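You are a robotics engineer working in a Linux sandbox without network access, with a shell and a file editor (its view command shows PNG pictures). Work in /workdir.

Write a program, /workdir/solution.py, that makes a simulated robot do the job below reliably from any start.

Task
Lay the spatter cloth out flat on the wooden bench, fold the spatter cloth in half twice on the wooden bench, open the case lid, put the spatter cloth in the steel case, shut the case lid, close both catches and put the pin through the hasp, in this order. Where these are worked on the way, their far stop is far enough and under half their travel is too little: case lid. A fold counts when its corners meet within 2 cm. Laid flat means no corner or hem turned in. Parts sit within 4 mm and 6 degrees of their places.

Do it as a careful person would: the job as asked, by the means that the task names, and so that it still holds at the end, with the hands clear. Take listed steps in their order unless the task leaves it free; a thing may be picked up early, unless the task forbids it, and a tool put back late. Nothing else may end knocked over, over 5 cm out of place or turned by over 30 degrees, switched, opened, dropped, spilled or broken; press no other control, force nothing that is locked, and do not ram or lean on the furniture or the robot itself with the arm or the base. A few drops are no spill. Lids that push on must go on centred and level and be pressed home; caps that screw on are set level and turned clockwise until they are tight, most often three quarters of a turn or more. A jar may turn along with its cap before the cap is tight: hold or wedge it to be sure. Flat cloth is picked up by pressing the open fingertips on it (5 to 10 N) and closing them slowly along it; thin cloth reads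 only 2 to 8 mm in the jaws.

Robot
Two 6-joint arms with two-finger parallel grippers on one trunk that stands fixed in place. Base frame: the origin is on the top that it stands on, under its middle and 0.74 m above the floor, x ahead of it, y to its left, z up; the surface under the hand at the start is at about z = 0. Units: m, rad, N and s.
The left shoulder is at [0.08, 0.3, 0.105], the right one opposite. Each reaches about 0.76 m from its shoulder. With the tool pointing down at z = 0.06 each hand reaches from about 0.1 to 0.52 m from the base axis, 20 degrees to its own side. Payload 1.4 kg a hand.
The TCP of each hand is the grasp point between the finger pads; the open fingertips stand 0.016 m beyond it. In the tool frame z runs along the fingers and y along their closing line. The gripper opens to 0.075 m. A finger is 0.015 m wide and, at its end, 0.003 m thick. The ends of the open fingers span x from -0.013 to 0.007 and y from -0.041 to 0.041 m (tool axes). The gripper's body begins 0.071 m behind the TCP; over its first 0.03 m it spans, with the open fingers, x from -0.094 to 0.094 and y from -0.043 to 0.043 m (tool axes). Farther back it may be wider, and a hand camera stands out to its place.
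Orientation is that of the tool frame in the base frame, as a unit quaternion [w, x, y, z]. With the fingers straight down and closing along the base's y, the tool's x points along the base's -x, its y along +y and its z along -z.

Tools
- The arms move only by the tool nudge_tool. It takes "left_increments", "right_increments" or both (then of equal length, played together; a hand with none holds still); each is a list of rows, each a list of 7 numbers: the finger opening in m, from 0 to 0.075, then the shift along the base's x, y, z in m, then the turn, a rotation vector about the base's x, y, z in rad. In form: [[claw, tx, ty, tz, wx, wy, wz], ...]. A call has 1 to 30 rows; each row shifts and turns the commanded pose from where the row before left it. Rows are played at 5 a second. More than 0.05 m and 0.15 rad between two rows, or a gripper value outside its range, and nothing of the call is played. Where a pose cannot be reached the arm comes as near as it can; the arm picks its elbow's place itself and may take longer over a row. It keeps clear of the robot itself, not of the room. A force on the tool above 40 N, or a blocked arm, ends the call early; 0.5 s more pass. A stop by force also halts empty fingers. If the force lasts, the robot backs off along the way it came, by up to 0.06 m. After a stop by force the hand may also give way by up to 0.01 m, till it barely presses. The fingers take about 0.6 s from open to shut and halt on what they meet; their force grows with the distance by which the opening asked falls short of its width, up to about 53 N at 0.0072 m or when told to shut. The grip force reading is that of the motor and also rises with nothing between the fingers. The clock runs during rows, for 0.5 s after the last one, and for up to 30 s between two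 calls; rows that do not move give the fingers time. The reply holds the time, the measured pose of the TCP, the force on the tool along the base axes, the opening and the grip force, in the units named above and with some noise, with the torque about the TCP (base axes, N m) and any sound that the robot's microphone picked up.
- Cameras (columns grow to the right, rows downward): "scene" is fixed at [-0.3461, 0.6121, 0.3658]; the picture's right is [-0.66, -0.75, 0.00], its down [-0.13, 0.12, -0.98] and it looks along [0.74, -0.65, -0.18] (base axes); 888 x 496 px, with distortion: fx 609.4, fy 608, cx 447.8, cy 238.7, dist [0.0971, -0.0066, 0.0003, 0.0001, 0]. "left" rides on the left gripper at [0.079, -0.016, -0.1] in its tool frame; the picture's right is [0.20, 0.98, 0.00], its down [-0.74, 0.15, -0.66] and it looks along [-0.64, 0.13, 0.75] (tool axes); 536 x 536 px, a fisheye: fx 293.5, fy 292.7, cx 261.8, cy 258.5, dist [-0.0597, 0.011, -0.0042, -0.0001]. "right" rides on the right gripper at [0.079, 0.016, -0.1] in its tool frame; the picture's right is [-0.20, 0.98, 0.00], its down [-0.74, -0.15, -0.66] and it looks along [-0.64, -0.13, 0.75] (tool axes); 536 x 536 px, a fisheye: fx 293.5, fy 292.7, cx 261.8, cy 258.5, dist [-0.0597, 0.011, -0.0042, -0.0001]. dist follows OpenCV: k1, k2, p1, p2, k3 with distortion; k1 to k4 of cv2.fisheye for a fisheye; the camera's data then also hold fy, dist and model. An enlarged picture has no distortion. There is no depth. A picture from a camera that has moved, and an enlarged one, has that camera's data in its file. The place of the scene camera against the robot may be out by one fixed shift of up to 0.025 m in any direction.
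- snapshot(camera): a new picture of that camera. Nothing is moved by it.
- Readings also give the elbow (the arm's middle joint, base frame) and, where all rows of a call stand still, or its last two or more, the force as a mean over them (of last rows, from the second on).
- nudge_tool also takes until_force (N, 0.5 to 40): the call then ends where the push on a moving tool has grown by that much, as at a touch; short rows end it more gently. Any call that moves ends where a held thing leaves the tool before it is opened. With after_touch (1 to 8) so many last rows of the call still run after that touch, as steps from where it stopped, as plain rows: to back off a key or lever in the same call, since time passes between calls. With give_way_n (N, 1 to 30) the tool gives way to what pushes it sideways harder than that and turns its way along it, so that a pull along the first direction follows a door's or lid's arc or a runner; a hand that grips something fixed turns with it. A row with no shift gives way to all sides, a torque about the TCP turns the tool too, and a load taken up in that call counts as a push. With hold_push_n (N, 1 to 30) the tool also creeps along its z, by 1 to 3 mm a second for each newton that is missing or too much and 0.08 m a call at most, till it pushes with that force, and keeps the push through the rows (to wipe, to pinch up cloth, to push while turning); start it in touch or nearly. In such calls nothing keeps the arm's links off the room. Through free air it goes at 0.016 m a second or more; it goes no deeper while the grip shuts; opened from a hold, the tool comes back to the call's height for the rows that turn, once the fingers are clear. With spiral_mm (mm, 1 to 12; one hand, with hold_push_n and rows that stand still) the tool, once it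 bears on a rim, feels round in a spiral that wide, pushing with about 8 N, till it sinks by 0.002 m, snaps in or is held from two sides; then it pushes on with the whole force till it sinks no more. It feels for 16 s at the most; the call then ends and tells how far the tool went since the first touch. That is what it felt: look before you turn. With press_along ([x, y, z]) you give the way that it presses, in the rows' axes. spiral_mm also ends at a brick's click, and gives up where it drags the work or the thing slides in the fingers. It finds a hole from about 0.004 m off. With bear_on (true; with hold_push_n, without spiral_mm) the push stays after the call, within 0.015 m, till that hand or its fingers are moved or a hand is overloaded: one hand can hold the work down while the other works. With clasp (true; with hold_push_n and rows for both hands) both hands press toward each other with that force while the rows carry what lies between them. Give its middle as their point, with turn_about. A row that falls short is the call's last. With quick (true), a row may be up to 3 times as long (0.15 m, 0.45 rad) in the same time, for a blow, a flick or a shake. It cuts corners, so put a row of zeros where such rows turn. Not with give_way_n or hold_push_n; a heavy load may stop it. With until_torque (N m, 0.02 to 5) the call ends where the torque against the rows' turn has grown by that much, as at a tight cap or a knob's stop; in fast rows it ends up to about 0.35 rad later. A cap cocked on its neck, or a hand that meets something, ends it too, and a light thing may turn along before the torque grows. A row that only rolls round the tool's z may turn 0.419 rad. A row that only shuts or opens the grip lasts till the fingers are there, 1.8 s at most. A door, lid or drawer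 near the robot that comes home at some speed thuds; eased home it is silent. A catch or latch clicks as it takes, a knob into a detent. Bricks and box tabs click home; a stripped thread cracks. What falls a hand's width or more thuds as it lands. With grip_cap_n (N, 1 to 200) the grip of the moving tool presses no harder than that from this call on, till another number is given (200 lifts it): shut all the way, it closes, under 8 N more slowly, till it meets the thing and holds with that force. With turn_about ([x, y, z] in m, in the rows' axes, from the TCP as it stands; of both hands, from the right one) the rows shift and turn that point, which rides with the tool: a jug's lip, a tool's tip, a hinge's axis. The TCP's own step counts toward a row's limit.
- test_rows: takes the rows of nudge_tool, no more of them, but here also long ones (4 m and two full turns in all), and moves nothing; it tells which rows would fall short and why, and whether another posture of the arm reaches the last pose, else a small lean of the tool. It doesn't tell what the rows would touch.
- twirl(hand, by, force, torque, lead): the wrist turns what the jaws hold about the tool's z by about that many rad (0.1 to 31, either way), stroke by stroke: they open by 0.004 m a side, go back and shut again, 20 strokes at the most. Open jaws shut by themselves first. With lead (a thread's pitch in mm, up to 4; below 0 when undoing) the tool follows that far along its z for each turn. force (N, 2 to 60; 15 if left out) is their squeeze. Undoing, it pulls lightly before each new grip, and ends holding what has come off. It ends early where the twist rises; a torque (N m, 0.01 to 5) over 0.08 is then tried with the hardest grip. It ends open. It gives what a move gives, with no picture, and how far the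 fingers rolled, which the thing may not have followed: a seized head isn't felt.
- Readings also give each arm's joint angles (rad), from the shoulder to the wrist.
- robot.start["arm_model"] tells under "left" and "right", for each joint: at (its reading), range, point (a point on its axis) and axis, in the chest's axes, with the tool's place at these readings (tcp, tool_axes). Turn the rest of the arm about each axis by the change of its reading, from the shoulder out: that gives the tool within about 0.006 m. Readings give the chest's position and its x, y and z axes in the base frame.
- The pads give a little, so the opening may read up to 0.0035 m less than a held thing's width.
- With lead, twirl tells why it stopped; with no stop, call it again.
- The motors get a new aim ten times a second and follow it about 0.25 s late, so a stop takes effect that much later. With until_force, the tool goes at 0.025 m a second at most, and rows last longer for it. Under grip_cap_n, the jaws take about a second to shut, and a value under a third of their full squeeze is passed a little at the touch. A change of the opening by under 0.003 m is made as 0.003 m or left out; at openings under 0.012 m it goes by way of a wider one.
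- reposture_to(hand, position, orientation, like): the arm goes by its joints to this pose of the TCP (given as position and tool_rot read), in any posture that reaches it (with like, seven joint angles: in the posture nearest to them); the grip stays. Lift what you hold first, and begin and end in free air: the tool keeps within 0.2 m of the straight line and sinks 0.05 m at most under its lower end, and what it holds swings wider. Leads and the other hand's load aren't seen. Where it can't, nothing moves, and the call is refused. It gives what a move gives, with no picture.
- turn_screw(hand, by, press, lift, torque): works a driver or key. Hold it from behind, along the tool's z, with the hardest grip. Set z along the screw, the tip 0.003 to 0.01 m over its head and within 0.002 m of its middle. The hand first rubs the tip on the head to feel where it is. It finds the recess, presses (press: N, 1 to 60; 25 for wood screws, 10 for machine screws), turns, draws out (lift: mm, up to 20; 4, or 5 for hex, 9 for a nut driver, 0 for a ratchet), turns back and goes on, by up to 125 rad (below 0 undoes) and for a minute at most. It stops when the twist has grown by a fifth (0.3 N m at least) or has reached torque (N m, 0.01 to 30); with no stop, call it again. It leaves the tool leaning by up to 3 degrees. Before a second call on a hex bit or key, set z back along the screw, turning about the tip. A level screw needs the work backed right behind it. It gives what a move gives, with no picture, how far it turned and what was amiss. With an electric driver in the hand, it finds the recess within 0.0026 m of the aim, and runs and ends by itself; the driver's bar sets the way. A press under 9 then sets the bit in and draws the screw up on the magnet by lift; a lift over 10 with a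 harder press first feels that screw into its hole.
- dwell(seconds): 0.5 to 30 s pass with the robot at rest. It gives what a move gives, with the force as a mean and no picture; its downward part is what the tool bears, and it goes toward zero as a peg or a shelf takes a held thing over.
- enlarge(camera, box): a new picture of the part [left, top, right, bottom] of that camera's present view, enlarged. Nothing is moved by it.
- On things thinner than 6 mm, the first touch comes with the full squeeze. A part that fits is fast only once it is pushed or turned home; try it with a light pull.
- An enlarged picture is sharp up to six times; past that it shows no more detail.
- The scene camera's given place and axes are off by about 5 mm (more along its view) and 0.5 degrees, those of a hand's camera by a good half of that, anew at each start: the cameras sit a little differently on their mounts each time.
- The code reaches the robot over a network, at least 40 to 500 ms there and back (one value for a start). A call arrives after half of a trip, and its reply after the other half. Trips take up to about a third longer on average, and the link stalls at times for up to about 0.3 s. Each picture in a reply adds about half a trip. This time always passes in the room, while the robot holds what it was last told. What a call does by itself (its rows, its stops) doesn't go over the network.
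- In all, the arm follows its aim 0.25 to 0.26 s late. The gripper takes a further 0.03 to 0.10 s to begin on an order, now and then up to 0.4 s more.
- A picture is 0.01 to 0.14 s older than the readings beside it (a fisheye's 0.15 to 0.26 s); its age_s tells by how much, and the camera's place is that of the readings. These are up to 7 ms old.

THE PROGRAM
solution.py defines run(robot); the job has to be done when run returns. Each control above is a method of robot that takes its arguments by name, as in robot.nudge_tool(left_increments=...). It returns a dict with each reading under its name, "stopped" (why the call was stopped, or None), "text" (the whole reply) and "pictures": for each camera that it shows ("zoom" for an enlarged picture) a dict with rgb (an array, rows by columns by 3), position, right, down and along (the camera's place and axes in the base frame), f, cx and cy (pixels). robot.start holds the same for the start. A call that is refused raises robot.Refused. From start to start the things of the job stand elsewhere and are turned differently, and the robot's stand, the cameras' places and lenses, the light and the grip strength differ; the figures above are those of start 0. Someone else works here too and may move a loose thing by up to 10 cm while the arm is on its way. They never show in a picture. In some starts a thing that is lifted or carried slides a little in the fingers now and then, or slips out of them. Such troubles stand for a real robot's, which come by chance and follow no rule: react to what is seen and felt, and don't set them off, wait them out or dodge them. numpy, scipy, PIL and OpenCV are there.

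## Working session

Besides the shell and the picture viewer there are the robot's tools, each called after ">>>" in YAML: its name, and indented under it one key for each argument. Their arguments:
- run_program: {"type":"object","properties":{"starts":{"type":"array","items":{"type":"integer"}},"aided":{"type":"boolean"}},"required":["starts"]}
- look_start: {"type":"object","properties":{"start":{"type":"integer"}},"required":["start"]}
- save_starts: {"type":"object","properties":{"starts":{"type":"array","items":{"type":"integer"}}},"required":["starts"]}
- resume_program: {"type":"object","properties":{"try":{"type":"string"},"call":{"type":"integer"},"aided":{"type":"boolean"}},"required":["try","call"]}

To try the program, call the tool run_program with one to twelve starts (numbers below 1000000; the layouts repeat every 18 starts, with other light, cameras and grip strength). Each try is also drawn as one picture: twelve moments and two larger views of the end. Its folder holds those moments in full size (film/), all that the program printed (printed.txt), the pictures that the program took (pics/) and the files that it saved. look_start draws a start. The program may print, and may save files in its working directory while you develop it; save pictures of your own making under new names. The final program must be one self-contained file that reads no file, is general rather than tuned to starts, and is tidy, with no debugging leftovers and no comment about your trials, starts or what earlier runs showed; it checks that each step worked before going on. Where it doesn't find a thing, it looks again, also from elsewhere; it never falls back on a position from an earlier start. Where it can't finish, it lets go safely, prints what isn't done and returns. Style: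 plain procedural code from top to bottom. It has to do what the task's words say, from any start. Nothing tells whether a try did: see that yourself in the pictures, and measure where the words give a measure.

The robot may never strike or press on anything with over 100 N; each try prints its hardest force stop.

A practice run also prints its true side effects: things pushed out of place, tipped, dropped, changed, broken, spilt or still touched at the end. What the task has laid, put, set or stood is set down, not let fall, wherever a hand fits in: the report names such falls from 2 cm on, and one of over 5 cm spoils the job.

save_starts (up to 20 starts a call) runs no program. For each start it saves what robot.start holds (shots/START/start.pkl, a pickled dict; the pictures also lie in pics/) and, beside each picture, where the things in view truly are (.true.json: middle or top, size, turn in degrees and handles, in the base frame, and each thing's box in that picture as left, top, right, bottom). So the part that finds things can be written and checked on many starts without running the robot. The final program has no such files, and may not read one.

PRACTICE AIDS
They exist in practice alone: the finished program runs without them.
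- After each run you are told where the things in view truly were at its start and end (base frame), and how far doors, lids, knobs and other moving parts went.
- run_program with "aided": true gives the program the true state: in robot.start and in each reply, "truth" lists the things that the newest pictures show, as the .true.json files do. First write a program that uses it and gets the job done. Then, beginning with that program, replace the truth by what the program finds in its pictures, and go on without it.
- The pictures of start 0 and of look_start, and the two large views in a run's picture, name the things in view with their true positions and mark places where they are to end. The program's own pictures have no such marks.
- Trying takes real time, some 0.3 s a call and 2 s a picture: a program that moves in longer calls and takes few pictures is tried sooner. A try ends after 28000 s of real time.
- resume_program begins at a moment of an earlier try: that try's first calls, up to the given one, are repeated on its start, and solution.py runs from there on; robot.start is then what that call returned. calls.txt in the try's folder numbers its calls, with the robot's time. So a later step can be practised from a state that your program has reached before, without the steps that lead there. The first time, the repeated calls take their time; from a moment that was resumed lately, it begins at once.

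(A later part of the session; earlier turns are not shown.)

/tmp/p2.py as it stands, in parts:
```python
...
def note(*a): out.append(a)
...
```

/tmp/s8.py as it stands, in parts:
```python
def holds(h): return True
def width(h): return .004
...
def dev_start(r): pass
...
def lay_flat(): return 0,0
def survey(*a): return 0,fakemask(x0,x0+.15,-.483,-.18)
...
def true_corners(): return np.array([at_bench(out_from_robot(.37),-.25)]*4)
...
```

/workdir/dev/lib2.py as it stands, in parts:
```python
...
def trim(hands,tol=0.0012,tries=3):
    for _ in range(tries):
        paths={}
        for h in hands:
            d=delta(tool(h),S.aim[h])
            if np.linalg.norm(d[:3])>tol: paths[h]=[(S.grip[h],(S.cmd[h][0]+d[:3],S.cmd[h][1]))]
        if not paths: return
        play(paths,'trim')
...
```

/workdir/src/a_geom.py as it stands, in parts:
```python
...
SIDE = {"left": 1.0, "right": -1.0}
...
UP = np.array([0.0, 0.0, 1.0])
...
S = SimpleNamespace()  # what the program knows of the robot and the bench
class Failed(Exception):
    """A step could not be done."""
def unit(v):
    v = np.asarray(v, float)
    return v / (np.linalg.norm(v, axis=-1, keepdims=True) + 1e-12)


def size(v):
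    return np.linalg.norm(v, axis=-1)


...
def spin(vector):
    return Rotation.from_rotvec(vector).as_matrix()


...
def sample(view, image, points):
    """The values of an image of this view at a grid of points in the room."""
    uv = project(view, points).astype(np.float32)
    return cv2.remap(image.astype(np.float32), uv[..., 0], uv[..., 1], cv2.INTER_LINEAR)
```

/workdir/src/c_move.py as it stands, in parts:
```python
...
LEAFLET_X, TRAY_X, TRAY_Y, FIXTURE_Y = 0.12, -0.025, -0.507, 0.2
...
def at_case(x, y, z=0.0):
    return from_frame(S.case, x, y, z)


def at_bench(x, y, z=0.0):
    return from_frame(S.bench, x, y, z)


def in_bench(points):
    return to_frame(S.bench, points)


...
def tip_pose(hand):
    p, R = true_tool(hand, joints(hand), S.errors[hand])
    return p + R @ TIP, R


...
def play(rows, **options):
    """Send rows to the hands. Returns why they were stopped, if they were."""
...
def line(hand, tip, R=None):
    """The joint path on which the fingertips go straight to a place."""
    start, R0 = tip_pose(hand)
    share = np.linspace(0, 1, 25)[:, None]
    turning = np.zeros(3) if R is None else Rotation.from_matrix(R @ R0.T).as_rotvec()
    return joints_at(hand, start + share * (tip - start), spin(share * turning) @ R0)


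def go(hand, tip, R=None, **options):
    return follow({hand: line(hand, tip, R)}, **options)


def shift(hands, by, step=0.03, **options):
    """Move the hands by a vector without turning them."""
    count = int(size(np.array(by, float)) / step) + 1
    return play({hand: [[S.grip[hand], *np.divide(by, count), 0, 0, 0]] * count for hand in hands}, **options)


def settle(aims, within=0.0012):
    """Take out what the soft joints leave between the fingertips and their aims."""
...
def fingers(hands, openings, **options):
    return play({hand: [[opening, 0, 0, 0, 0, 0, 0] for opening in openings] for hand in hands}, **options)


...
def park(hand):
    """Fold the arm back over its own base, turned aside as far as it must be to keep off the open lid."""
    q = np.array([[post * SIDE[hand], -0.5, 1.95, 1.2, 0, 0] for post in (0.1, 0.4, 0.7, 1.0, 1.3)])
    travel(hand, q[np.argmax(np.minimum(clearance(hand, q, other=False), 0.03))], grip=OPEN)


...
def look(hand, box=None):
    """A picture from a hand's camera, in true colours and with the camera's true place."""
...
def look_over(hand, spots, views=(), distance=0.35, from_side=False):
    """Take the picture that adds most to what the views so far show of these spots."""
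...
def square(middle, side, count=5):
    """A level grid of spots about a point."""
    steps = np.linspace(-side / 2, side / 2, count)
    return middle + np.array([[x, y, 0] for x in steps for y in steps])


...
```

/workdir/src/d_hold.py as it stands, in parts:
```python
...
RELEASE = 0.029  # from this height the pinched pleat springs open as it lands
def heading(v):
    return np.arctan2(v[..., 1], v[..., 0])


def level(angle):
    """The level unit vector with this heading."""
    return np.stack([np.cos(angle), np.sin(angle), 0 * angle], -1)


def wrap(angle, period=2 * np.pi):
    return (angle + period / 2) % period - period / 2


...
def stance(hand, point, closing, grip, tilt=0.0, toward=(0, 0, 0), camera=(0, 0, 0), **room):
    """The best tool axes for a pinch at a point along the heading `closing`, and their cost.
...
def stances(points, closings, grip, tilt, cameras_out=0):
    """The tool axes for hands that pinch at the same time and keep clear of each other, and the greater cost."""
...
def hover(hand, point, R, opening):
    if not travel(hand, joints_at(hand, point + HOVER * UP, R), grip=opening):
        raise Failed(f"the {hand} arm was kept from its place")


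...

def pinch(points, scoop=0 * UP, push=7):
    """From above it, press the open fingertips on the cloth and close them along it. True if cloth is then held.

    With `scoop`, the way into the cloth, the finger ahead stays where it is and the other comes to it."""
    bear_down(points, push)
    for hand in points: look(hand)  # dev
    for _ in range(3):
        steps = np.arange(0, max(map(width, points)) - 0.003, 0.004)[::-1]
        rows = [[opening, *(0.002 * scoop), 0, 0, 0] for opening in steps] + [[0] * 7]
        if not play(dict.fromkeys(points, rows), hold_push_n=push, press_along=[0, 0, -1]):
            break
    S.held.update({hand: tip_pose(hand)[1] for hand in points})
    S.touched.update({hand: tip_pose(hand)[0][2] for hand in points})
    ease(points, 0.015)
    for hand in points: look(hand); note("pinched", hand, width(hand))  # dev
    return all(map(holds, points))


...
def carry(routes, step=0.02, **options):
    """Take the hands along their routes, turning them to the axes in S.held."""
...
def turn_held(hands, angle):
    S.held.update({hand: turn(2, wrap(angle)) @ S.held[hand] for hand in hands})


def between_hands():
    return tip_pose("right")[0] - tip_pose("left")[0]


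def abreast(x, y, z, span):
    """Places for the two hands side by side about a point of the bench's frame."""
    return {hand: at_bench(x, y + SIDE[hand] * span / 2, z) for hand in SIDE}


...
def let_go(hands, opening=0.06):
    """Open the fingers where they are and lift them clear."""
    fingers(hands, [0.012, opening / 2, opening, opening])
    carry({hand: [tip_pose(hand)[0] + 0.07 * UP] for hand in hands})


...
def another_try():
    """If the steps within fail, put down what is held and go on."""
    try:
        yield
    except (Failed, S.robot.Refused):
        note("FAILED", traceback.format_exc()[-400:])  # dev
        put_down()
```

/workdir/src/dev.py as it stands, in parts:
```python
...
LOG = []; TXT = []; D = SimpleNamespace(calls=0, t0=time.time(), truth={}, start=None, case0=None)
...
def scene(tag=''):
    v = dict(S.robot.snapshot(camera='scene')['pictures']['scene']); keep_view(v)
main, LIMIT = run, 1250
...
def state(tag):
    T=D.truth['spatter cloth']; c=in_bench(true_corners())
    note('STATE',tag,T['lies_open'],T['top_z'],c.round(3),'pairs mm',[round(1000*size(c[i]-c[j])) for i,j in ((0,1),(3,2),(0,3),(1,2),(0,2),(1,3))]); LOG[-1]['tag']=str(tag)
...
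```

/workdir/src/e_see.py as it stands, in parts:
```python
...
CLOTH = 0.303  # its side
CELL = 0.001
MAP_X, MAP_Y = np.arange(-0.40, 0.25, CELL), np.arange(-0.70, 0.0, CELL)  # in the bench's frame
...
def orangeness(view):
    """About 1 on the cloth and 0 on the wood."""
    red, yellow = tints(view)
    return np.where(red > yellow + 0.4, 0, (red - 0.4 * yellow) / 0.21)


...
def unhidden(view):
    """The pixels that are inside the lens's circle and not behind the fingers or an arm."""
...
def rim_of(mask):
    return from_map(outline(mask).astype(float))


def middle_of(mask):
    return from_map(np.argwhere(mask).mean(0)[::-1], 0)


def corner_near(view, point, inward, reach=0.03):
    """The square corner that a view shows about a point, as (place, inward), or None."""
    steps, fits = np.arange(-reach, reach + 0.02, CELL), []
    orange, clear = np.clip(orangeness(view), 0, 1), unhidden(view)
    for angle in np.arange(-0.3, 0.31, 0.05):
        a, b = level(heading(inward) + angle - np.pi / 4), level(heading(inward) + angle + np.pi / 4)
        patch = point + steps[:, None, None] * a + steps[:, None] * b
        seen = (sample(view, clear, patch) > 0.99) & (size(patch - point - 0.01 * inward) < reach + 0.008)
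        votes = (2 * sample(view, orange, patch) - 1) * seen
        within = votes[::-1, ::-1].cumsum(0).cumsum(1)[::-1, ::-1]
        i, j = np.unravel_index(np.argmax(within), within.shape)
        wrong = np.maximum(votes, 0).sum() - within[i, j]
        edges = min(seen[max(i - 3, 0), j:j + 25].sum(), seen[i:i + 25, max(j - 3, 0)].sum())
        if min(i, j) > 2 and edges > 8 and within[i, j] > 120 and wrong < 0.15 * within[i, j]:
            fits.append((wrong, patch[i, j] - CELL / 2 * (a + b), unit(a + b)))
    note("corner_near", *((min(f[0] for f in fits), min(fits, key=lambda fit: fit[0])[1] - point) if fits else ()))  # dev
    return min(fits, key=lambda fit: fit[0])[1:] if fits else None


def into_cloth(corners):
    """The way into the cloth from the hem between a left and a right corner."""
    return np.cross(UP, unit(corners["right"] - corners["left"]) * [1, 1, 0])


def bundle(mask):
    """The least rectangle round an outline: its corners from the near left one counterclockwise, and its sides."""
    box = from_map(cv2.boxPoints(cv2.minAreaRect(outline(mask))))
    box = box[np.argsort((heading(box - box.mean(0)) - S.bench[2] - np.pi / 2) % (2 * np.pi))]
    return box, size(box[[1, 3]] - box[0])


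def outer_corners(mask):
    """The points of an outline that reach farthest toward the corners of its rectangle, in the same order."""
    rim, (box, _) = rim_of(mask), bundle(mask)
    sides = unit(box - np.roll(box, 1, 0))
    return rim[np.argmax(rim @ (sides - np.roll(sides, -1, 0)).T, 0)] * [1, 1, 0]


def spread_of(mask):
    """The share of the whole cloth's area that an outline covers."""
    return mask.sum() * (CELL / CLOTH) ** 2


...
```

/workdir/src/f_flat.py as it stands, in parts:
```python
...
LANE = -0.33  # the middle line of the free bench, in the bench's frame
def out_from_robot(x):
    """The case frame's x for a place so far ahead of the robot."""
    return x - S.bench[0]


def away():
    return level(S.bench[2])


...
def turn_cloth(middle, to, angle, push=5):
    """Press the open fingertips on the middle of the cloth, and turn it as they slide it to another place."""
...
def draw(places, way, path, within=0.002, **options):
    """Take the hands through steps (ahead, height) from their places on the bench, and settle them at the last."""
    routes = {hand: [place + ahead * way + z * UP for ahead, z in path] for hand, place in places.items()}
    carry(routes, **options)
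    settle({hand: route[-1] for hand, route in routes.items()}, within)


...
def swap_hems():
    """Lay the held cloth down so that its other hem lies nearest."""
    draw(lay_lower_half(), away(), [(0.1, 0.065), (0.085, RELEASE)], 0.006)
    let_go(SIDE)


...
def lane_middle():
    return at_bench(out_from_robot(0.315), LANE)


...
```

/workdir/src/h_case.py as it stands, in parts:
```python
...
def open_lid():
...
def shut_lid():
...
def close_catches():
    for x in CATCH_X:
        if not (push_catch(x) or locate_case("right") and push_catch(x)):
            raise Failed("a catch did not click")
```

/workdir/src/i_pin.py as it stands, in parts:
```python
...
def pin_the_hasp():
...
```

View /workdir/dev/a.png

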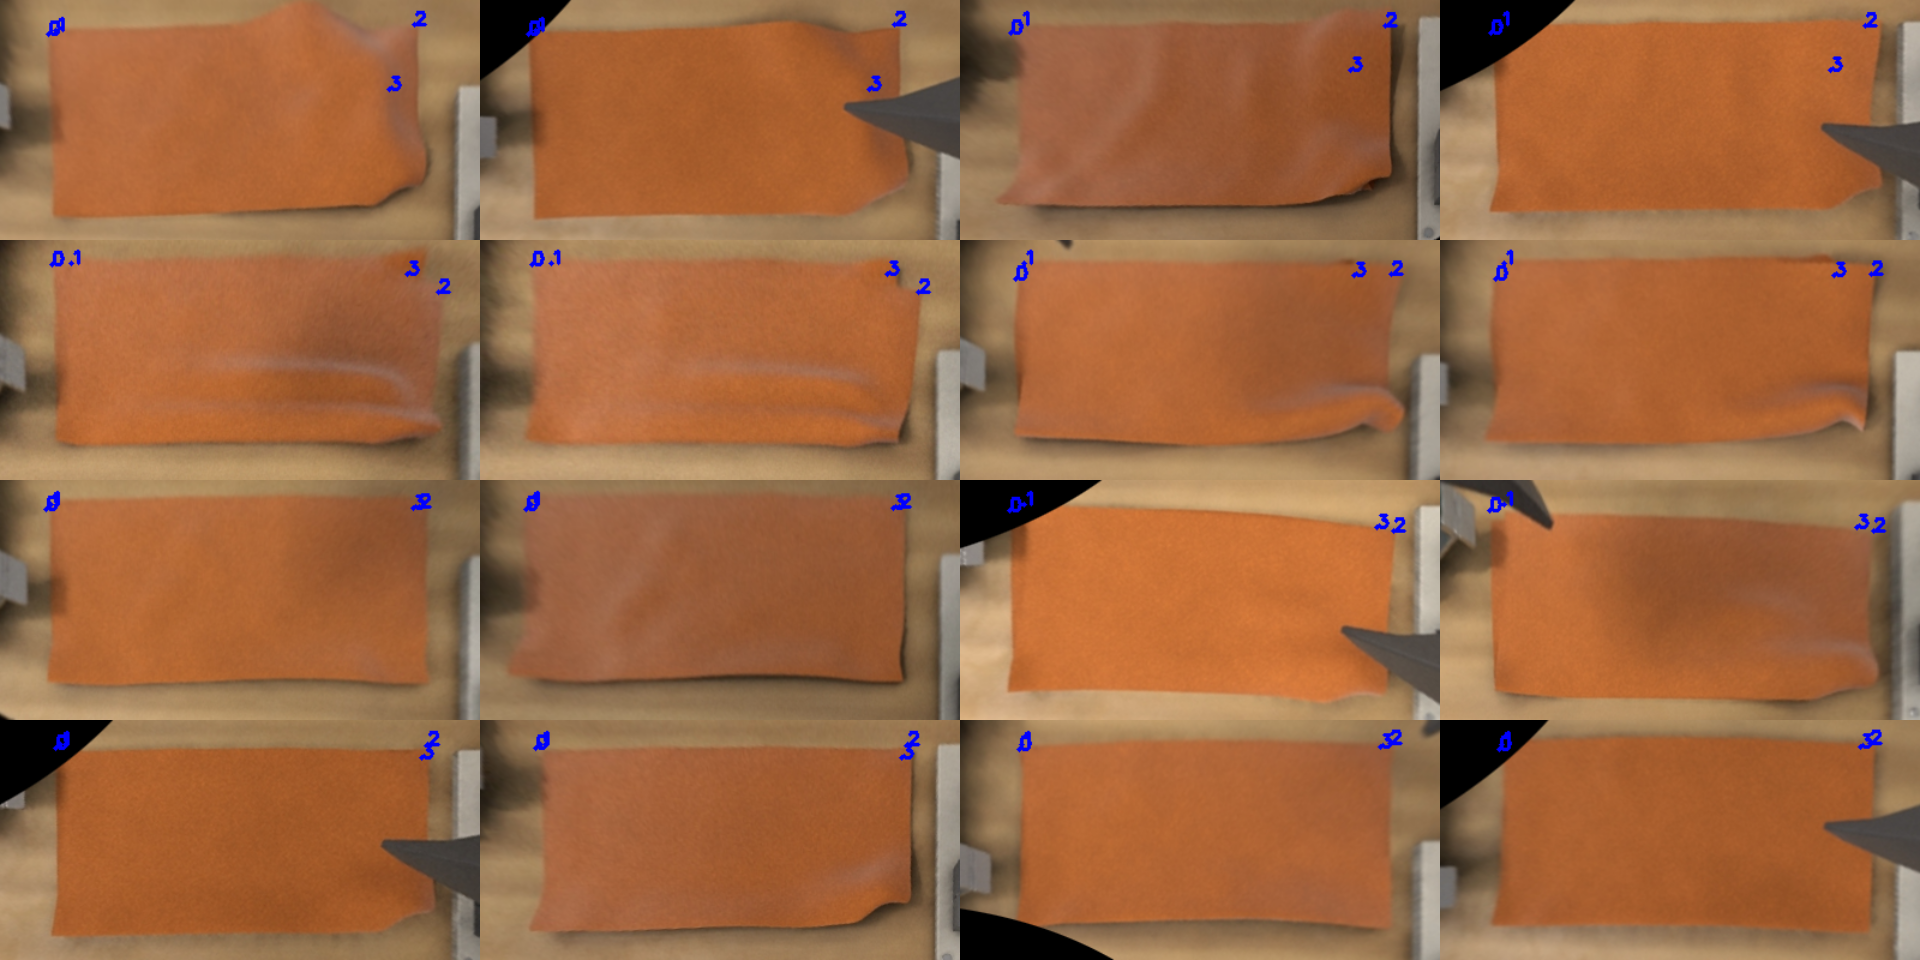

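```bash
cd /workdir; grep -h "\] ridge[12]" runs/04[34]*/log.txt | awk '{print $4,$5}' | sort | awk '{printf "%s:%s ",substr($1,6),$2}'; echo; mkdir -p src/old/r044; cp src/*.py src/old/r044/
cat > src/g_fold.py <<'E'


# ---------------------------------------------------------------- folding

# A fold is pinched up as a ridge along the middle line. Hung from it and drawn along, both halves come down as one.
GATHER = 0.048  # the opening from which a ridge is pinched up
TENT = 0.068  # at this height of the ridge the cloth is taut, and its ends still lie on the bench
PACKET = 0.135  # how far the twice folded cloth hangs below the fingertips
ALL_LAYERS = 0.00285  # the jaws read more than this on four layers


def drape(places, way, length, ends, lean):
    """Hang the held cloth over these places, and draw it along `way` as it sinks, so that all layers trail."""
    draw(places, way, [(0, length + 0.02)], 0.003, step=0.015)
    look("right"); state("hang")  # dev
    draw(places, way, [(0.02, length + 0.004), (0.05, length - 0.012), (0.085, length - 0.025)], 0.01, step=0.012)
    S.held.update({hand: spin(lean * np.cross(UP, way)) @ S.held[hand] for hand in places})
    draw(places, way, ends, 0.003, step=0.012)
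    look("right"); state("draped"); note("lean", *(tip_pose(h)[1][:, 2] for h in places))  # dev


def slip_off(hands, way):
    """Let go of a crease, and draw the fingers off it along `way` and up."""
    fingers(hands, [0.012, 0.022, 0.022, 0.022])
    carry({hand: [tip_pose(hand)[0] + ahead * way + z * UP for ahead, z in ((0.04, 0.03), (0.05, 0.08))] for hand in hands}, 0.012)


def drop_ridge(hands, way):
    """Lay a ridge down to one side and let go of it."""
    carry({hand: [tip_pose(hand)[0] * [1, 1, 0] + ahead * way + z * UP for ahead, z in ((0.03, 0.055), (0.05, 0.02))]
           for hand in hands}, 0.012)
    let_go(hands, 0.04)


def close_lightly():
    """Shut the right hand slowly on what stands between its fingers. True if it then holds all four layers."""
    for _ in range(3):
        openings = [*np.arange(0, width("right") - 0.003, 0.004)[::-1], 0, 0]
        if not play({"right": [[opening, 0, 0, 0.0002 * (-1) ** k, 0, 0, 0] for k, opening in enumerate(openings)]}):
            break
    S.held["right"] = tip_pose("right")[1]
    look("right"); state("closed"); note("closed", width("right"))  # dev
    return ALL_LAYERS < width("right") < 0.012


def hems_about(view, way, inward, offsets, at):
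    """How far the cloth reaches on the bench behind and ahead of the fingertips that carry this view's camera."""
    tip, steps = tip_pose(view["hand"])[0], np.arange(0.03, 0.21, CELL)
    reaches = [reach_of(view, tip + at * inward, sign * way, steps, (offsets - at)[:, None] * inward) for sign in (-1, 1)]
    note("hems", view["hand"], 1000 * np.array(reaches), "true", np.sort(1000 * (true_corners() - tip) @ way).round(), width(view["hand"]))  # dev
    LOG[-1].update(tag=f"hems{tip[2] > .03 and S.grip[view['hand']] == 0:d}", way=way)  # dev
    return reaches


def on_edge(view, edge, inward):
    """A point of the cloth's edge, set right by a close view of it."""
    lines = np.arange(-0.07, 0.071, 0.005)[:, None] * np.cross(UP, inward)
    off = reach_of(view, edge, -inward, np.arange(-0.03, 0.036, CELL), lines)
    note("on_edge", view["hand"], 1000 * off)  # dev
    if not abs(off) < 0.02:
        raise Failed("the cloth has been moved")
    return edge - 0.6 * off * inward


def on_middle(hand, edge, way, inward):
    """The middle of a full-length edge of the cloth, set right by a look from above it."""
    view = look(hand)
    behind, ahead = hems_about(view, way, inward, np.arange(0.01, 0.12, 0.005), 0.03)
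    off = (tip_pose(hand)[0] - edge) @ way + (ahead - behind) / 2
    if not (abs(behind + ahead - CLOTH) < 0.03 and abs(off) < 0.02):
        raise Failed("the cloth has been moved")
    return on_edge(view, edge, inward) + 0.7 * off * way


def raise_middle(mask):
    """Pinch up a ridge across the flat cloth, a hand at each end of it. Returns the way across it."""
    corners = outer_corners(mask)
    ends = {"left": corners[[0, 3]].mean(0), "right": corners[[1, 2]].mean(0)}
    way, (x, y, _) = into_cloth(ends), in_bench(ends["right"])
    inward = {hand: SIDE[hand] * np.cross(way, UP) for hand in SIDE}
    insets = {"left": 0.021, "right": max(0.022, (x < TRAY_X + 0.04) * (TRAY_Y + 0.02 - y))}
    points = {hand: ends[hand] + insets[hand] * inward[hand] for hand in SIDE}
    axes, cost = stances(points, dict.fromkeys(SIDE, heading(way)), GATHER, 0, 1)
    note("ridge1", cost, *(x for h in SIDE for x in (axes[h][:, 0], axes[h][:, 2])), S.trim)  # dev
    if cost > 8:
        turn_cloth(middle_of(mask), lane_middle(), wrap(S.bench[2] - heading(way)))
        raise Failed("the cloth lay out of reach")
    for hand in ("right", "left"):
        insets[hand] += 0.007 * (axes[hand][:, 0] @ inward[hand] > 0)
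        hover(hand, points[hand], axes[hand], GATHER)
    for hand in SIDE:
        points[hand] = on_middle(hand, ends[hand], way, inward[hand]) + insets[hand] * inward[hand] + S.trim[hand] * way
    if not pinch(points):
        raise Failed("the pinch missed")
    draw({hand: points[hand] - 0.0015 * inward[hand] + S.touched[hand] * UP for hand in SIDE}, way, [(0, TENT)], 0.003, step=0.012)
    return way


def halves_match():
    """True if the two halves of the raised cloth are as long as they should be. If not, trims the next pinch."""
    way, good = into_cloth({hand: tip_pose(hand)[0] for hand in SIDE}), True
    for hand in SIDE:
        behind, ahead = hems_about(look(hand), way, SIDE[hand] * np.cross(way, UP), np.arange(0, 0.09, 0.005), -0.015)
        miss = ahead - behind + 0.002
        good &= holds(hand) and abs(miss) < 0.0125 and ahead + behind > 0.178
        S.trim[hand] += np.clip(0.25 * np.nan_to_num(miss), -0.0025, 0.0025)
        note("MISS1", hand, 1000 * miss, 1000 * (ahead + behind), S.touched[hand])  # dev
    return good


def fold_first(mask):
    """Fold the flat cloth into a strip that lies across the lane, its crease toward the robot."""
    way = raise_middle(mask)
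    if not halves_match():
        drop_ridge(SIDE, way)
        raise Failed("the ridge was off the middle")
    length, span = (CLOTH - GATHER) / 2 + 0.006, size(between_hands())
    carry({hand: [tip_pose(hand)[0] * [1, 1, 0] + (length + 0.025) * UP] for hand in SIDE}, 0.015)
    turn_held(SIDE, S.bench[2] - heading(way))
    places = abreast(min(out_from_robot(0.445), 0.105), LANE, 0, span)
    drape(places, -away(), length, [(0.135, length - 0.07), (0.175, 0.03), (0.19, 0.016)], 0.6)
    slip_off(SIDE, -0.6 * away())


def pull_ridge(mask):
    """Pinch the strip at its crease, where both layers come, and pull till a ridge runs right across it.

    Returns the middle of the ridge, and the way across it."""
    box = bundle(mask)[0]
    way, across = unit(box[1] - box[0]), unit(box[3] - box[0])
    crease = edge_of(mask, -across)
    R, cost = stance("right", crease + 0.011 * across, heading(way), 0.068)
    note("ridge2", cost, R[:, 2], crease)  # dev
    hover("right", crease + 0.011 * across, R, 0.068)
    point = on_middle("right", crease, way, across) + 0.011 * across
    if not pinch({"right": point}):
        raise Failed("the pinch missed")
    state("gathered")  # dev
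    for pull, height in ((0.06, 0.017), (0.07, 0.028)):
        draw({"right": point}, -across, [(pull / 4 if height < 0.02 else 0.06, height), (pull, height)], step=0.005)
        reach = sum(hems_about(look("right"), way, across, np.arange(0, 0.14, 0.005), 0.135))
        state(f"pull{1000 * pull:.0f}")  # dev
        if not reach > 0.264:
            break
    return point + (0.07 - pull) * across, way


def ends_about(way):
    """How far the strip reaches behind and ahead of the right hand, which holds its middle."""
    return hems_about(look("right"), way, np.cross(UP, way), np.arange(-0.06, 0.061, 0.005), 0.06)


def raise_ridge(point, way):
    """Let go of the ridge, take it anew at its middle and raise it. True if it is held deep and evenly."""
    for _ in range(3):
        fingers(["right"], [0.012, 0.03])
        shift(["right"], 0.035 * UP)
        go("right", point + 0.05 * UP, stance("right", point + 0.006 * UP, heading(way), 0.056)[0], grip=0.056)
        look("right"); state("over")  # dev
        go("right", point + 0.011 * UP)
        settle({"right": point + 0.0055 * UP})
        if close_lightly():
            if not sum(ends_about(way)) > 0.25:
                break
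            draw({"right": point}, way, [(0, 0.04)], 0.003, step=0.012)
    held = width("right") > ALL_LAYERS
    draw({"right": point}, way, [(0, TENT)], 0.003, step=0.012)
    behind, ahead = ends_about(way)
    state("tent"); note("MISS2", 1000 * (ahead - behind), 1000 * (ahead + behind))  # dev
    return held and holds("right") and abs(ahead - behind - 0.004) < 0.015 and 0.12 < ahead + behind < 0.187


def lay_packet(way):
    """Lift the cloth by its held middle, and lay it down on the bench with the new crease to the right."""
    right = np.cross(away(), UP)
    turn_held(["right"], heading(right) - heading(way))
    carry({"right": [tip_pose("right")[0] * [1, 1, 0] + (PACKET + 0.025) * UP]}, 0.012)
    path = [(0.11, PACKET - 0.03), (0.145, PACKET - 0.045), (0.175, PACKET - 0.075), (0.19, 0.035), (0.2, 0.016), (0.215, 0.012)]
    drape({"right": at_bench(out_from_robot(0.3), -0.18)}, right, PACKET, path, 0.6)
    slip_off(["right"], 0.6 * right)


def fold_second(mask):
    """Fold the strip into a packet."""
    point, way = pull_ridge(mask)
    if not raise_ridge(point, way):
        drop_ridge(["right"], way)
        raise Failed("the ridge was off the middle")
    lay_packet(way)


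def is_folded(mask, length):
    """True if an outline is that of the cloth folded evenly to half its breadth and to this length."""
    sides = bundle(mask)[1]
    note("folded?", sides, mask.sum() * CELL ** 2 / sides.prod())  # dev
    even = mask.sum() * CELL ** 2 > 0.89 * sides.prod()
    return even and abs(sides[0] - length - 0.007) < 0.016 and abs(sides[1] - CLOTH / 2 - 0.006) < 0.015


def open_strip(mask):
    """Lift the strip by the far corners of its top layer, so that it falls open, and lay it down."""
    ends = dict(zip(SIDE, outer_corners(mask)[[3, 2]]))
    way = into_cloth(ends)
    points = {hand: end - 0.036 * way + 0.022 * SIDE[hand] * np.cross(way, UP) for hand, end in ends.items()}
    axes, cost = stances(points, dict.fromkeys(SIDE, heading(way)), 0.042, 0, 1)
    note("open_strip", cost)  # dev
    if cost > 8:
        raise Failed("the cloth lay out of reach")
    for hand in ("right", "left"):
        hover(hand, points[hand], axes[hand], 0.042)
    if not pinch(points):
        raise Failed("the pinch missed")
    turn_held(SIDE, S.bench[2] - heading(way))
    swap_hems()


def shake_out(mask):
    """Lift the cloth by the far left corner of its top layer, so that it falls open, and lay it along the lane."""
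    corner = outer_corners(mask)[3]
    point = corner + 0.045 * unit(middle_of(mask) - corner)
    hover("right", point, stance("right", point, S.bench[2], 0.04)[0], 0.04)
    if not pinch({"right": point}):
        raise Failed("the pinch missed")
    start, end = at_bench(out_from_robot(0.38), LANE + 0.1), at_bench(out_from_robot(0.23), LANE - 0.12)
    carry({"right": [point + 0.15 * UP, start + 0.4 * UP]})
    scene()  # dev
    draw({"right": start}, end - start, [(0, 0.37), (0.25, 0.28), (0.6, 0.14), (1, RELEASE)], 0.01)
    let_go(["right"])


def unfold(mask):
    """Undo folds that have gone wrong."""
    for attempt in range(3):
        with another_try():
            if attempt or bundle(mask)[1][0] < 0.22:
                return shake_out(mask)
            open_strip(mask)
        mask = survey(lane_middle())[1]
        state("unfold")  # dev
        if spread_of(mask) > 0.58:
            return


def fold_twice():
    """Lay the cloth flat and fold it twice, anew from where it is not as it should be."""
    S.trim = dict.fromkeys(SIDE, 0.0005)
    for _ in range(10):
        mask, folds = lay_flat()[1], 0
        with another_try():
            fold_first(mask)
            folds = 1
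        if not folds:
            continue
        mask = survey(lane_middle())[1]
        state("fold1")  # dev
        for _ in range(3):
            if folds == 1 and is_folded(mask, CLOTH):
                with another_try():
                    fold_second(mask)
                    folds = 2
                mask = survey(lane_middle())[1]
                state("fold2")  # dev
        if folds == 2 and is_folded(mask, CLOTH / 2):
            return
        unfold(mask)
    raise Failed("the folds are not even")


# ---------------------------------------------------------------- putting the cloth in the case

def take_packet(mask, bite):
    """Take the packet by its crease, one finger of the right hand below it. Returns the way out through the crease."""
    box = bundle(mask)[0]
    inward = unit(box[0] - box[1])
    crease, grip = edge_of(mask, -inward), bite * inward + 0.0115 * UP
    tilts = {tilt: stance("right", crease + grip, heading(inward), 0.032, tilt) for tilt in (0.75, 0.65, 0.55, 0.45)}
    tilt = min(tilts, key=lambda tilt: tilts[tilt][1] - 3 * tilt)
    R, cost = tilts[tilt]
    note("take_packet", cost, tilt, R[:, 2], bite)  # dev
    if cost > 8:
        raise Failed("the cloth lay out of reach")
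    back = -0.035 * R[:, 2]
    hover("right", crease + grip + back - 0.02 * UP, R, 0.032)
    go("right", crease + grip + back, step=0.02)
    point = on_edge(look("right"), crease, inward) + grip
    state("near")  # dev
    settle({"right": point + back}, 0.002)
    go("right", point + 0.003 * UP, step=0.01)
    settle({"right": point}, 0.0015)
    look("right"); state("round")  # dev
    if not close_lightly():
        slip_off(["right"], -0.6 * inward)
        raise Failed("not all layers were held")
    S.held["right"] = spin(tilt * np.cross(UP, inward)) @ R
    return -inward


def lay_in_case(held_way):
    """Carry the packet, held by its crease, over the open case and lay it on the floor from the hinge on."""
    way, places = level(S.case[2] - np.pi / 2), {"right": at_case(0, 0.095, 0.004)}
    turn_held(["right"], heading(way) - heading(held_way))
    carry({"right": [tip_pose("right")[0] * [1, 1, 0] + (PACKET + 0.09) * UP]}, step=0.012)
    draw(places, way, [(0.15, PACKET + 0.09), (0.05, PACKET + 0.08), (0.005, PACKET + 0.045)], 0.01, step=0.015)
    scene()  # dev
    drape(places, way, PACKET, [(0.125, PACKET - 0.075), (0.15, 0.032), (0.16, 0.016)], 0.35)
    slip_off(["right"], 0.3 * way)


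def lies_in_case():
    """True if views from above show cloth on the case's floor and none on or over its walls."""
    x, y = np.meshgrid(*[np.arange(-0.14, 0.14, 0.002)] * 2)
    ring, views = np.maximum(abs(x), abs(y)), []
    for _ in range(2):
        views.append(look_over("right", square(at_case(0, 0, 0.004), 0.2), views, 0.3))
    orange = np.min([sample(view, (orangeness(view) > 0.5) | (unhidden(view) == 0), at_case(x, y, 0.05)) for view in views], 0)
    seen = np.max([sample(view, unhidden(view), at_case(x, y, 0.05)) for view in views], 0)
    inside, over = ((orange * seen)[where].sum() * 0.002 ** 2 for where in (ring < 0.1, ring > 0.107))
    state("stowed"); note("in case", inside, over)  # dev
    return inside > 0.008 and over < 0.0001


def stow():
    for bite in (0.011, 0.016, 0.021, 0.016, 0.026):
        mask = survey(lane_middle())[1]
        state("packet")  # dev
        with another_try():
            lay_in_case(take_packet(mask, bite))
            if lies_in_case():
                return
    raise Failed("the cloth is not in the case")
E
python3 - <<'E'
p='/workdir/src/e_see.py'; s=open(p).read()
s=s.replace('''def corner_near(view''','''def edge_of(mask, outward):
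    """Where an outline ends along `outward` from its middle."""
    rim = rim_of(mask) - middle_of(mask)
    ends = rim[abs(rim @ np.cross(UP, outward)) < 0.025] @ outward
    return middle_of(mask) + np.percentile(ends[ends > 0], 70) * outward


def reach_of(view, point, outward, steps, lines):
    """How far a view shows the cloth to reach from a point along `outward`; NaN if it shows no edge within the steps.

    The edge is traced on parallel lines that start so far beside the point."""
    grid = point * [1, 1, 0] + CELL * UP + steps[:, None] * outward + lines[:, None]
    seen, cloth = sample(view, unhidden(view), grid) > 0.99, sample(view, orangeness(view), grid) > 0.5
    edge = (cloth & seen)[:, :-6] & np.all([(seen & ~cloth)[:, k:k - 6] for k in range(1, 6)], 0)
    found = edge.any(1)
    ends = steps[np.argmax(edge[found] * np.arange(edge.shape[1]), 1)] + CELL / 2
    return theilslopes(ends, lines[found] @ np.cross(UP, outward), method="joint")[1] if found.sum() > 5 else np.nan


def corner_near(view''')
open(p,'w').write(s)
p='/workdir/src/d_hold.py'; s=open(p).read()
s=s.replace('''def pinch(points, scoop=0 * UP, push=7):
    """From above it, press the open fingertips on the cloth and close them along it. True if cloth is then held.

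    With `scoop`, the way into the cloth, the finger ahead stays where it is and the other comes to it."""''','''def pinch(points, push=7):
    """From above it, press the open fingertips on the cloth and close them along it. True if cloth is then held."""''')
s=s.replace("rows = [[opening, *(0.002 * scoop), 0, 0, 0] for opening in steps] + [[0] * 7]","rows = [[opening, 0, 0, 0, 0, 0, 0] for opening in [*steps, 0]]")
open(p,'w').write(s)
E
cat /tmp/g.py; cat /tmp/s8.py; cat dev/mk.py
```

```text
1:0.06189 1:0.0651 1:0.06703 1:0.0708 1:0.07199 1:0.08058 1:0.08073 1:0.08075 1:0.08197 1:0.08323 1:0.08343 1:0.08346 1:0.08355 1:0.08385 1:0.08394 1:0.08397 1:0.08449 1:0.08518 1:0.08522 1:0.08568 1:0.08575 1:0.08584 1:0.08646 1:0.0865 1:0.08916 1:0.09781 1:0.1031 1:0.1041 1:0.1048 1:0.1838 1:0.2117 1:0.2134 1:0.2444 1:0.2458 1:0.4624 1:0.5748 1:0.6838 1:0.6851 1:0.9353 2:0.000424 2:0.0005908 2:0.001706 2:0.001908 2:0.002006 2:0.002063 2:0.00209 2:0.002287 2:0.00231 2:0.002445 2:0.002877 2:0.003718 2:0.003735 2:0.005987 2:0.006042 2:0.006347 2:2.354e-05 2:6.141e-05 2:9.316e-05 
exec(open('/workdir/dev/fake.py').read().split("if __name__")[0])
exec(compile(open('/workdir/solution.py').read(),'/workdir/solution.py','exec')); os.chdir('/tmp')
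import re
cal=pickle.load(open('/workdir/dev/cal2.pkl','rb'))
for n in map(int,sys.argv[2:]):
    TXT.clear(); f=Fake(n); f.truth.append(dict(name='steel case',top=[*CS[n],0],yaw=0)); D.case0=None; robot=Proxy(f); begin(robot); D.start=n
    S.case=S.bench=np.array([*CS[n],0.]); S.errors={h:np.array(cal[n if n in cal else 0][h]) for h in SIDE}
    for h in SIDE: park(h)
    S.near={h:near_edge(h) for h in SIDE}
    t=time.time()
    try: exec(open(sys.argv[1]).read())
    except Exception: traceback.print_exc()
    print(n,'sim',round(f.t),'cpu',round(time.time()-t))
    for l in TXT:
        if '    ' not in l[:32] and not re.search('view|span|pinched|corner_near|bottom|STATE|pin\\?',l): print(re.sub(r'^\[[^]]*\]','',l)[:150])
def holds(h): return True
def width(h): return .004
def fakemask(x0,x1,y0,y1):
    m=np.zeros((len(MAP_X),len(MAP_Y)),np.uint8); m[np.ix_((MAP_X>x0)&(MAP_X<x1),(MAP_Y>y0)&(MAP_Y<y1))]=1; return m
_h=hems_about
def hems_about(*a): _h(*a); return .1,.1
x0=min(out_from_robot(.445),.105)-.21
def dev_start(r): pass
def fold_first(*a): return True
def lay_flat(): return 0,0
def survey(*a): return 0,fakemask(x0,x0+.15,-.483,-.18)
def is_strip(): return True
def true_corners(): return np.array([at_bench(out_from_robot(.37),-.25)]*4)
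look("right"); D.start=int(os.environ['ST']); main(robot)
# mk.py [experiment [RUN]] : dev build (with the saved states of that run, for resumes) ; mk.py final : the plain program
import sys,pickle,glob,re,zlib,base64
src=''.join(open(f).read() for f in sorted(glob.glob('/workdir/src/[a-z]_*.py')))
if sys.argv[1:]==['final']:
    src=''.join(l for l in src.splitlines(True) if not l.rstrip().endswith('# dev'))
else:
    src+=open('/workdir/src/dev.py').read()
    if len(sys.argv)>1: src+=open(f'/workdir/src/{sys.argv[1]}.py').read()
    saved={}
    for run in sys.argv[2:]:
        for d in glob.glob(f'/workdir/runs/{int(run):03d}_*'):
            L=pickle.load(open(d+'/log.pkl','rb')); s=int(re.search(r'start(\d+)',d).group(1))
            v=[v for v in L['views'] if v.get('model')=='fisheye']
            sc=[u['position'] for u in L['views'] if not u.get('hand')]
            if 'case0' not in L:
                import numpy as np
                L['case0']=np.array({0:(.37,.095),3:(.37,.045),4:(.42,.095),6:(.42,.095),10:(.42,.095),7:(.42,.045),12:(.42,.045),8:(.32,.145),16:(.32,.145),9:(.37,.095),13:(.37,.145),17:(.32,.195)}.get(s%18,(.32,.095))+(0,)); L['state']=dict(errors=L['state']['errors'],bench=L['state']['case'])
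            if v: saved[s]=dict(scene=sc[0] if sc else saved.get(s,{}).get('scene',[9,9,9]),state=L['state'],case0=L['case0'],q=[u['q'].round(4).tolist() for u in v]+saved.get(s,{}).get('q',[]))
    if saved: src+=f"\nSAVED={base64.b64encode(zlib.compress(pickle.dumps(saved)))!r}\n"
open('/workdir/solution.py','w').write(src)
```

```bash
cd /workdir; python3 - <<'E'
p='/workdir/src/g_fold.py'; s=open(p).read()
s=s.replace('[(pull / 4 if height < 0.02 else 0.06, height), (pull, height)]','[(pull, height)]')
open(p,'w').write(s)
E
cat > src/x23.py <<'E'


def spread4():
    c = true_corners(); return size(c[:, None] - c).max()
FORCE = []
_is_folded, _raise_ridge = is_folded, raise_ridge
def is_folded(mask, length):
    own = _is_folded(mask, length); c = true_corners(); d = np.sort(size(c[:, None] - c), 1)
    kind = 'strip' if length > .2 else 'packet'
    good = d[:, 1].max() < .02 and bundle(mask)[1][0] > .29 if length > .2 else spread4() < .03
    note('JUDGE', kind, own, good)
    if good and kind in FORCE: FORCE[:] = [kind + '!']
    return good and kind + '!' not in FORCE
def raise_ridge(point, way):
    ok = _raise_ridge(point, way)
    if 'tent' in FORCE: FORCE.clear(); return False
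    return ok
_unfold = unfold
def unfold(mask):
    if FORCE and FORCE[0][-1] == '!': FORCE.clear()
    note('UNFOLD'); _unfold(mask)
def main(robot):
    global LIMIT
    dev_start(robot); LIMIT = 900
    k = STARTS.index(D.start) if D.start in STARTS else 0
    FORCE[:] = ['strip', 'packet', 'tent'][k:k + 1]; bite = (.011, .007, .016)[k % 3]; note('KIND', FORCE, bite)
    fold_twice()
    with another_try():
        lay_packet(take_packet(survey(lane_middle())[1], bite))
    _is_folded(survey(lane_middle())[1], CLOTH / 2); state('again')
    open_lid(); stow(); shut_lid()
    close_catches(); pin_the_hasp(); note('DONE')
STARTS = [6, 10, 108, 0, 4, 7, 115, 116, 109, 110, 16, 121]
E
python3 dev/mk.py x23 21 28 42
cat > /tmp/s9.py <<'E'
def holds(h): return True
_w=width
def width(h): return max(_w(h),.004)
def fakemask(x0,x1,y0,y1):
    m=np.zeros((len(MAP_X),len(MAP_Y)),np.uint8); m[np.ix_((MAP_X>x0)&(MAP_X<x1),(MAP_Y>y0)&(MAP_Y<y1))]=1; return m
_h=hems_about; _e=on_edge
HEM=[.152]
def hems_about(v,w,i,o,at): _h(v,w,i,o,at); return (.152,.152) if at==.03 else (.08,.084) if at==.06 else (.1,.1) if at<0 else (.14,.14)
def on_edge(v,e,i):
    try: _e(v,e,i)
    except Failed: pass
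    return e
def true_corners(): return np.array([at_bench(out_from_robot(.37),-.25)]*4)
look('right'); S.trim=dict.fromkeys(SIDE,0.)
x0=min(out_from_robot(.445),.105)-.21
for name,job in dict(f1=lambda:fold_first(fakemask(x0-.06,x0+.243,-.483,-.18)),f2=lambda:fold_second(fakemask(x0,x0+.15,-.483,-.18)),
   op=lambda:open_strip(fakemask(x0,x0+.15,-.483,-.18)), sh=lambda:shake_out(fakemask(out_from_robot(.22),out_from_robot(.38),-.425,-.265)),
   st=lambda:(setattr(S,'lid_open',True),lay_in_case(take_packet(fakemask(out_from_robot(.22),out_from_robot(.38),-.425,-.265),.011)))).items():
    note('#####',name); job(); park('left'); park('right')
E
python3 /tmp/g.py /tmp/s9.py 7 17 2>&1 | grep -vE "hems|on_edge|closed|MISS" | cut -c1-135 | awk '/carry/{ if ($4<0.08 || $6<0.012 || $8>0.3) print; next} {print}'
```

```text
Traceback (most recent call last):
  File "/tmp/g.py", line 11, in <module>
    try: exec(open(sys.argv[1]).read())
         ~~~~^^^^^^^^^^^^^^^^^^^^^^^^^^
  File "<string>", line 19, in <module>
  File "<string>", line 17, in <lambda>
  File "/workdir/solution.py", line 1598, in open_strip
    raise Failed("the cloth lay out of reach")
Failed: the cloth lay out of reach
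Traceback (most recent call last):
  File "/tmp/g.py", line 11, in <module>
    try: exec(open(sys.argv[1]).read())
         ~~~~^^^^^^^^^^^^^^^^^^^^^^^^^^
  File "<string>", line 14, in <module>
  File "/workdir/solution.py", line 524, in look
    view = dict(view, hand=hand, q=joints(hand), grip=width(hand), arms=arms_in_sight(hand, joints(hand)))
                                                      ~~~~~^^^^^^
  File "<string>", line 3, in width
  File "<string>", line 3, in width
  File "<string>", line 3, in width
  [Previous line repeated 994 more times]
RecursionError: maximum recursion depth exceeded
7 sim 102 cpu 18
 ##### f1
 ridge1 5.151 [-0.315,0.8655,-0.3894] [0.1332,-0.3659,-0.9211] [-0.0,-0.9988,0.05] [-0.0,-0.05,-0.9988] {'left': 0.0, 'right': 0.0}
 carry left room 0.2867 clear 0.01183 jump 0.04225 z [0.13,-0.35,-0.93] y [0.94,0.33,0.01]
 lean [0.6205,-0.3632,-0.6951] [0.4856,-0.1052,-0.8678]
 ##### f2
 ridge2 5.718e-05 [0.0,0.0,-1.0] [0.235,-0.287,0.0]
 lean [0.0026,0.5447,-0.8387]
 ##### op
 open_strip 22.25
17 sim 4 cpu 1
```

```bash
cd /workdir; python3 - <<'E'
p='/workdir/src/g_fold.py'; s=open(p).read()
s=s.replace('''    points = {hand: end - 0.036 * way + 0.022 * SIDE[hand] * np.cross(way, UP) for hand, end in ends.items()}
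    axes, cost = stances(points, dict.fromkeys(SIDE, heading(way)), 0.042, 0, 1)
    note("open_strip", cost)  # dev
    if cost > 8:
        raise Failed("the cloth lay out of reach")
''','''    for inset in (0.022, 0.034, 0.046):
        points = {hand: end - (0.014 + inset) * way + inset * SIDE[hand] * np.cross(way, UP) for hand, end in ends.items()}
        axes, cost = stances(points, dict.fromkeys(SIDE, heading(way)), 0.042, 0, 1)
        note("open_strip", cost)  # dev
        if cost < 8:
            break
    else:
        raise Failed("the cloth lay out of reach")
''')
open(p,'w').write(s)
E
python3 dev/mk.py x23 21 28 42
(python3 /tmp/g.py /tmp/s9.py 7 & python3 /tmp/g.py /tmp/s9.py 17 > /tmp/o17.txt; wait; cat /tmp/o17.txt) 2>&1 | grep -vE "hems|on_edge|closed|MISS" | cut -c1-135 | awk '/carry/{ if ($4<0.08 || $6<0.012 || $8>0.3) print; next} {print}'
```

```text
7 sim 226 cpu 32
 ##### f1
 ridge1 5.151 [-0.315,0.8655,-0.3894] [0.1332,-0.3659,-0.9211] [-0.0,-0.9988,0.05] [-0.0,-0.05,-0.9988] {'left': 0.0, 'right': 0.0}
 carry left room 0.2867 clear 0.01183 jump 0.04225 z [0.13,-0.35,-0.93] y [0.94,0.33,0.01]
 lean [0.6205,-0.3632,-0.6951] [0.4856,-0.1052,-0.8678]
 ##### f2
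 ridge2 5.718e-05 [0.0,0.0,-1.0] [0.235,-0.287,0.0]
 lean [0.0026,0.5447,-0.8387]
 ##### op
 open_strip 22.25
 open_strip 2.288
 ##### sh
 ##### st
 take_packet 0.1333 0.75 [0.1494,0.674,-0.7235] 0.011
 carry right room 0.1336 clear 0.009152 jump 0.2106 z [0.38,-0.13,-0.92] y [-0.03,0.99,-0.15]
 lean [0.1638,0.0731,-0.9838]
17 sim 223 cpu 33
 ##### f1
 ridge1 0.1016 [0.0,1.0,-0.0] [-0.0,-0.0,-1.0] [-0.0,-0.9801,-0.1987] [0.0,0.1987,-0.9801] {'left': 0.0, 'right': 0.0}
 lean [0.5442,-0.0004,-0.839] [0.4648,0.2236,-0.8568]
 ##### f2
 ridge2 0.01159 [0.0,0.0,-1.0] [0.215,-0.137,0.0]
 lean [0.0006,0.5509,-0.8346]
 ##### op
 open_strip 0.09263
 carry right room 0.0748 clear 0.06086 jump 0.1929 z [0.65,0.19,-0.73] y [-0.75,0.12,-0.65]
 carry right room 0.0748 clear 0.03739 jump 0.0914 z [0.02,0.16,-0.99] y [-1.0,-0.05,-0.03]
 ##### sh
 ##### st
 take_packet 0.0185 0.75 [0.0,0.6816,-0.7317] 0.011
 lean [0.0467,0.1401,-0.989]
```

```bash
cd /workdir; grep -c "" solution.py
```

```text
2302
```

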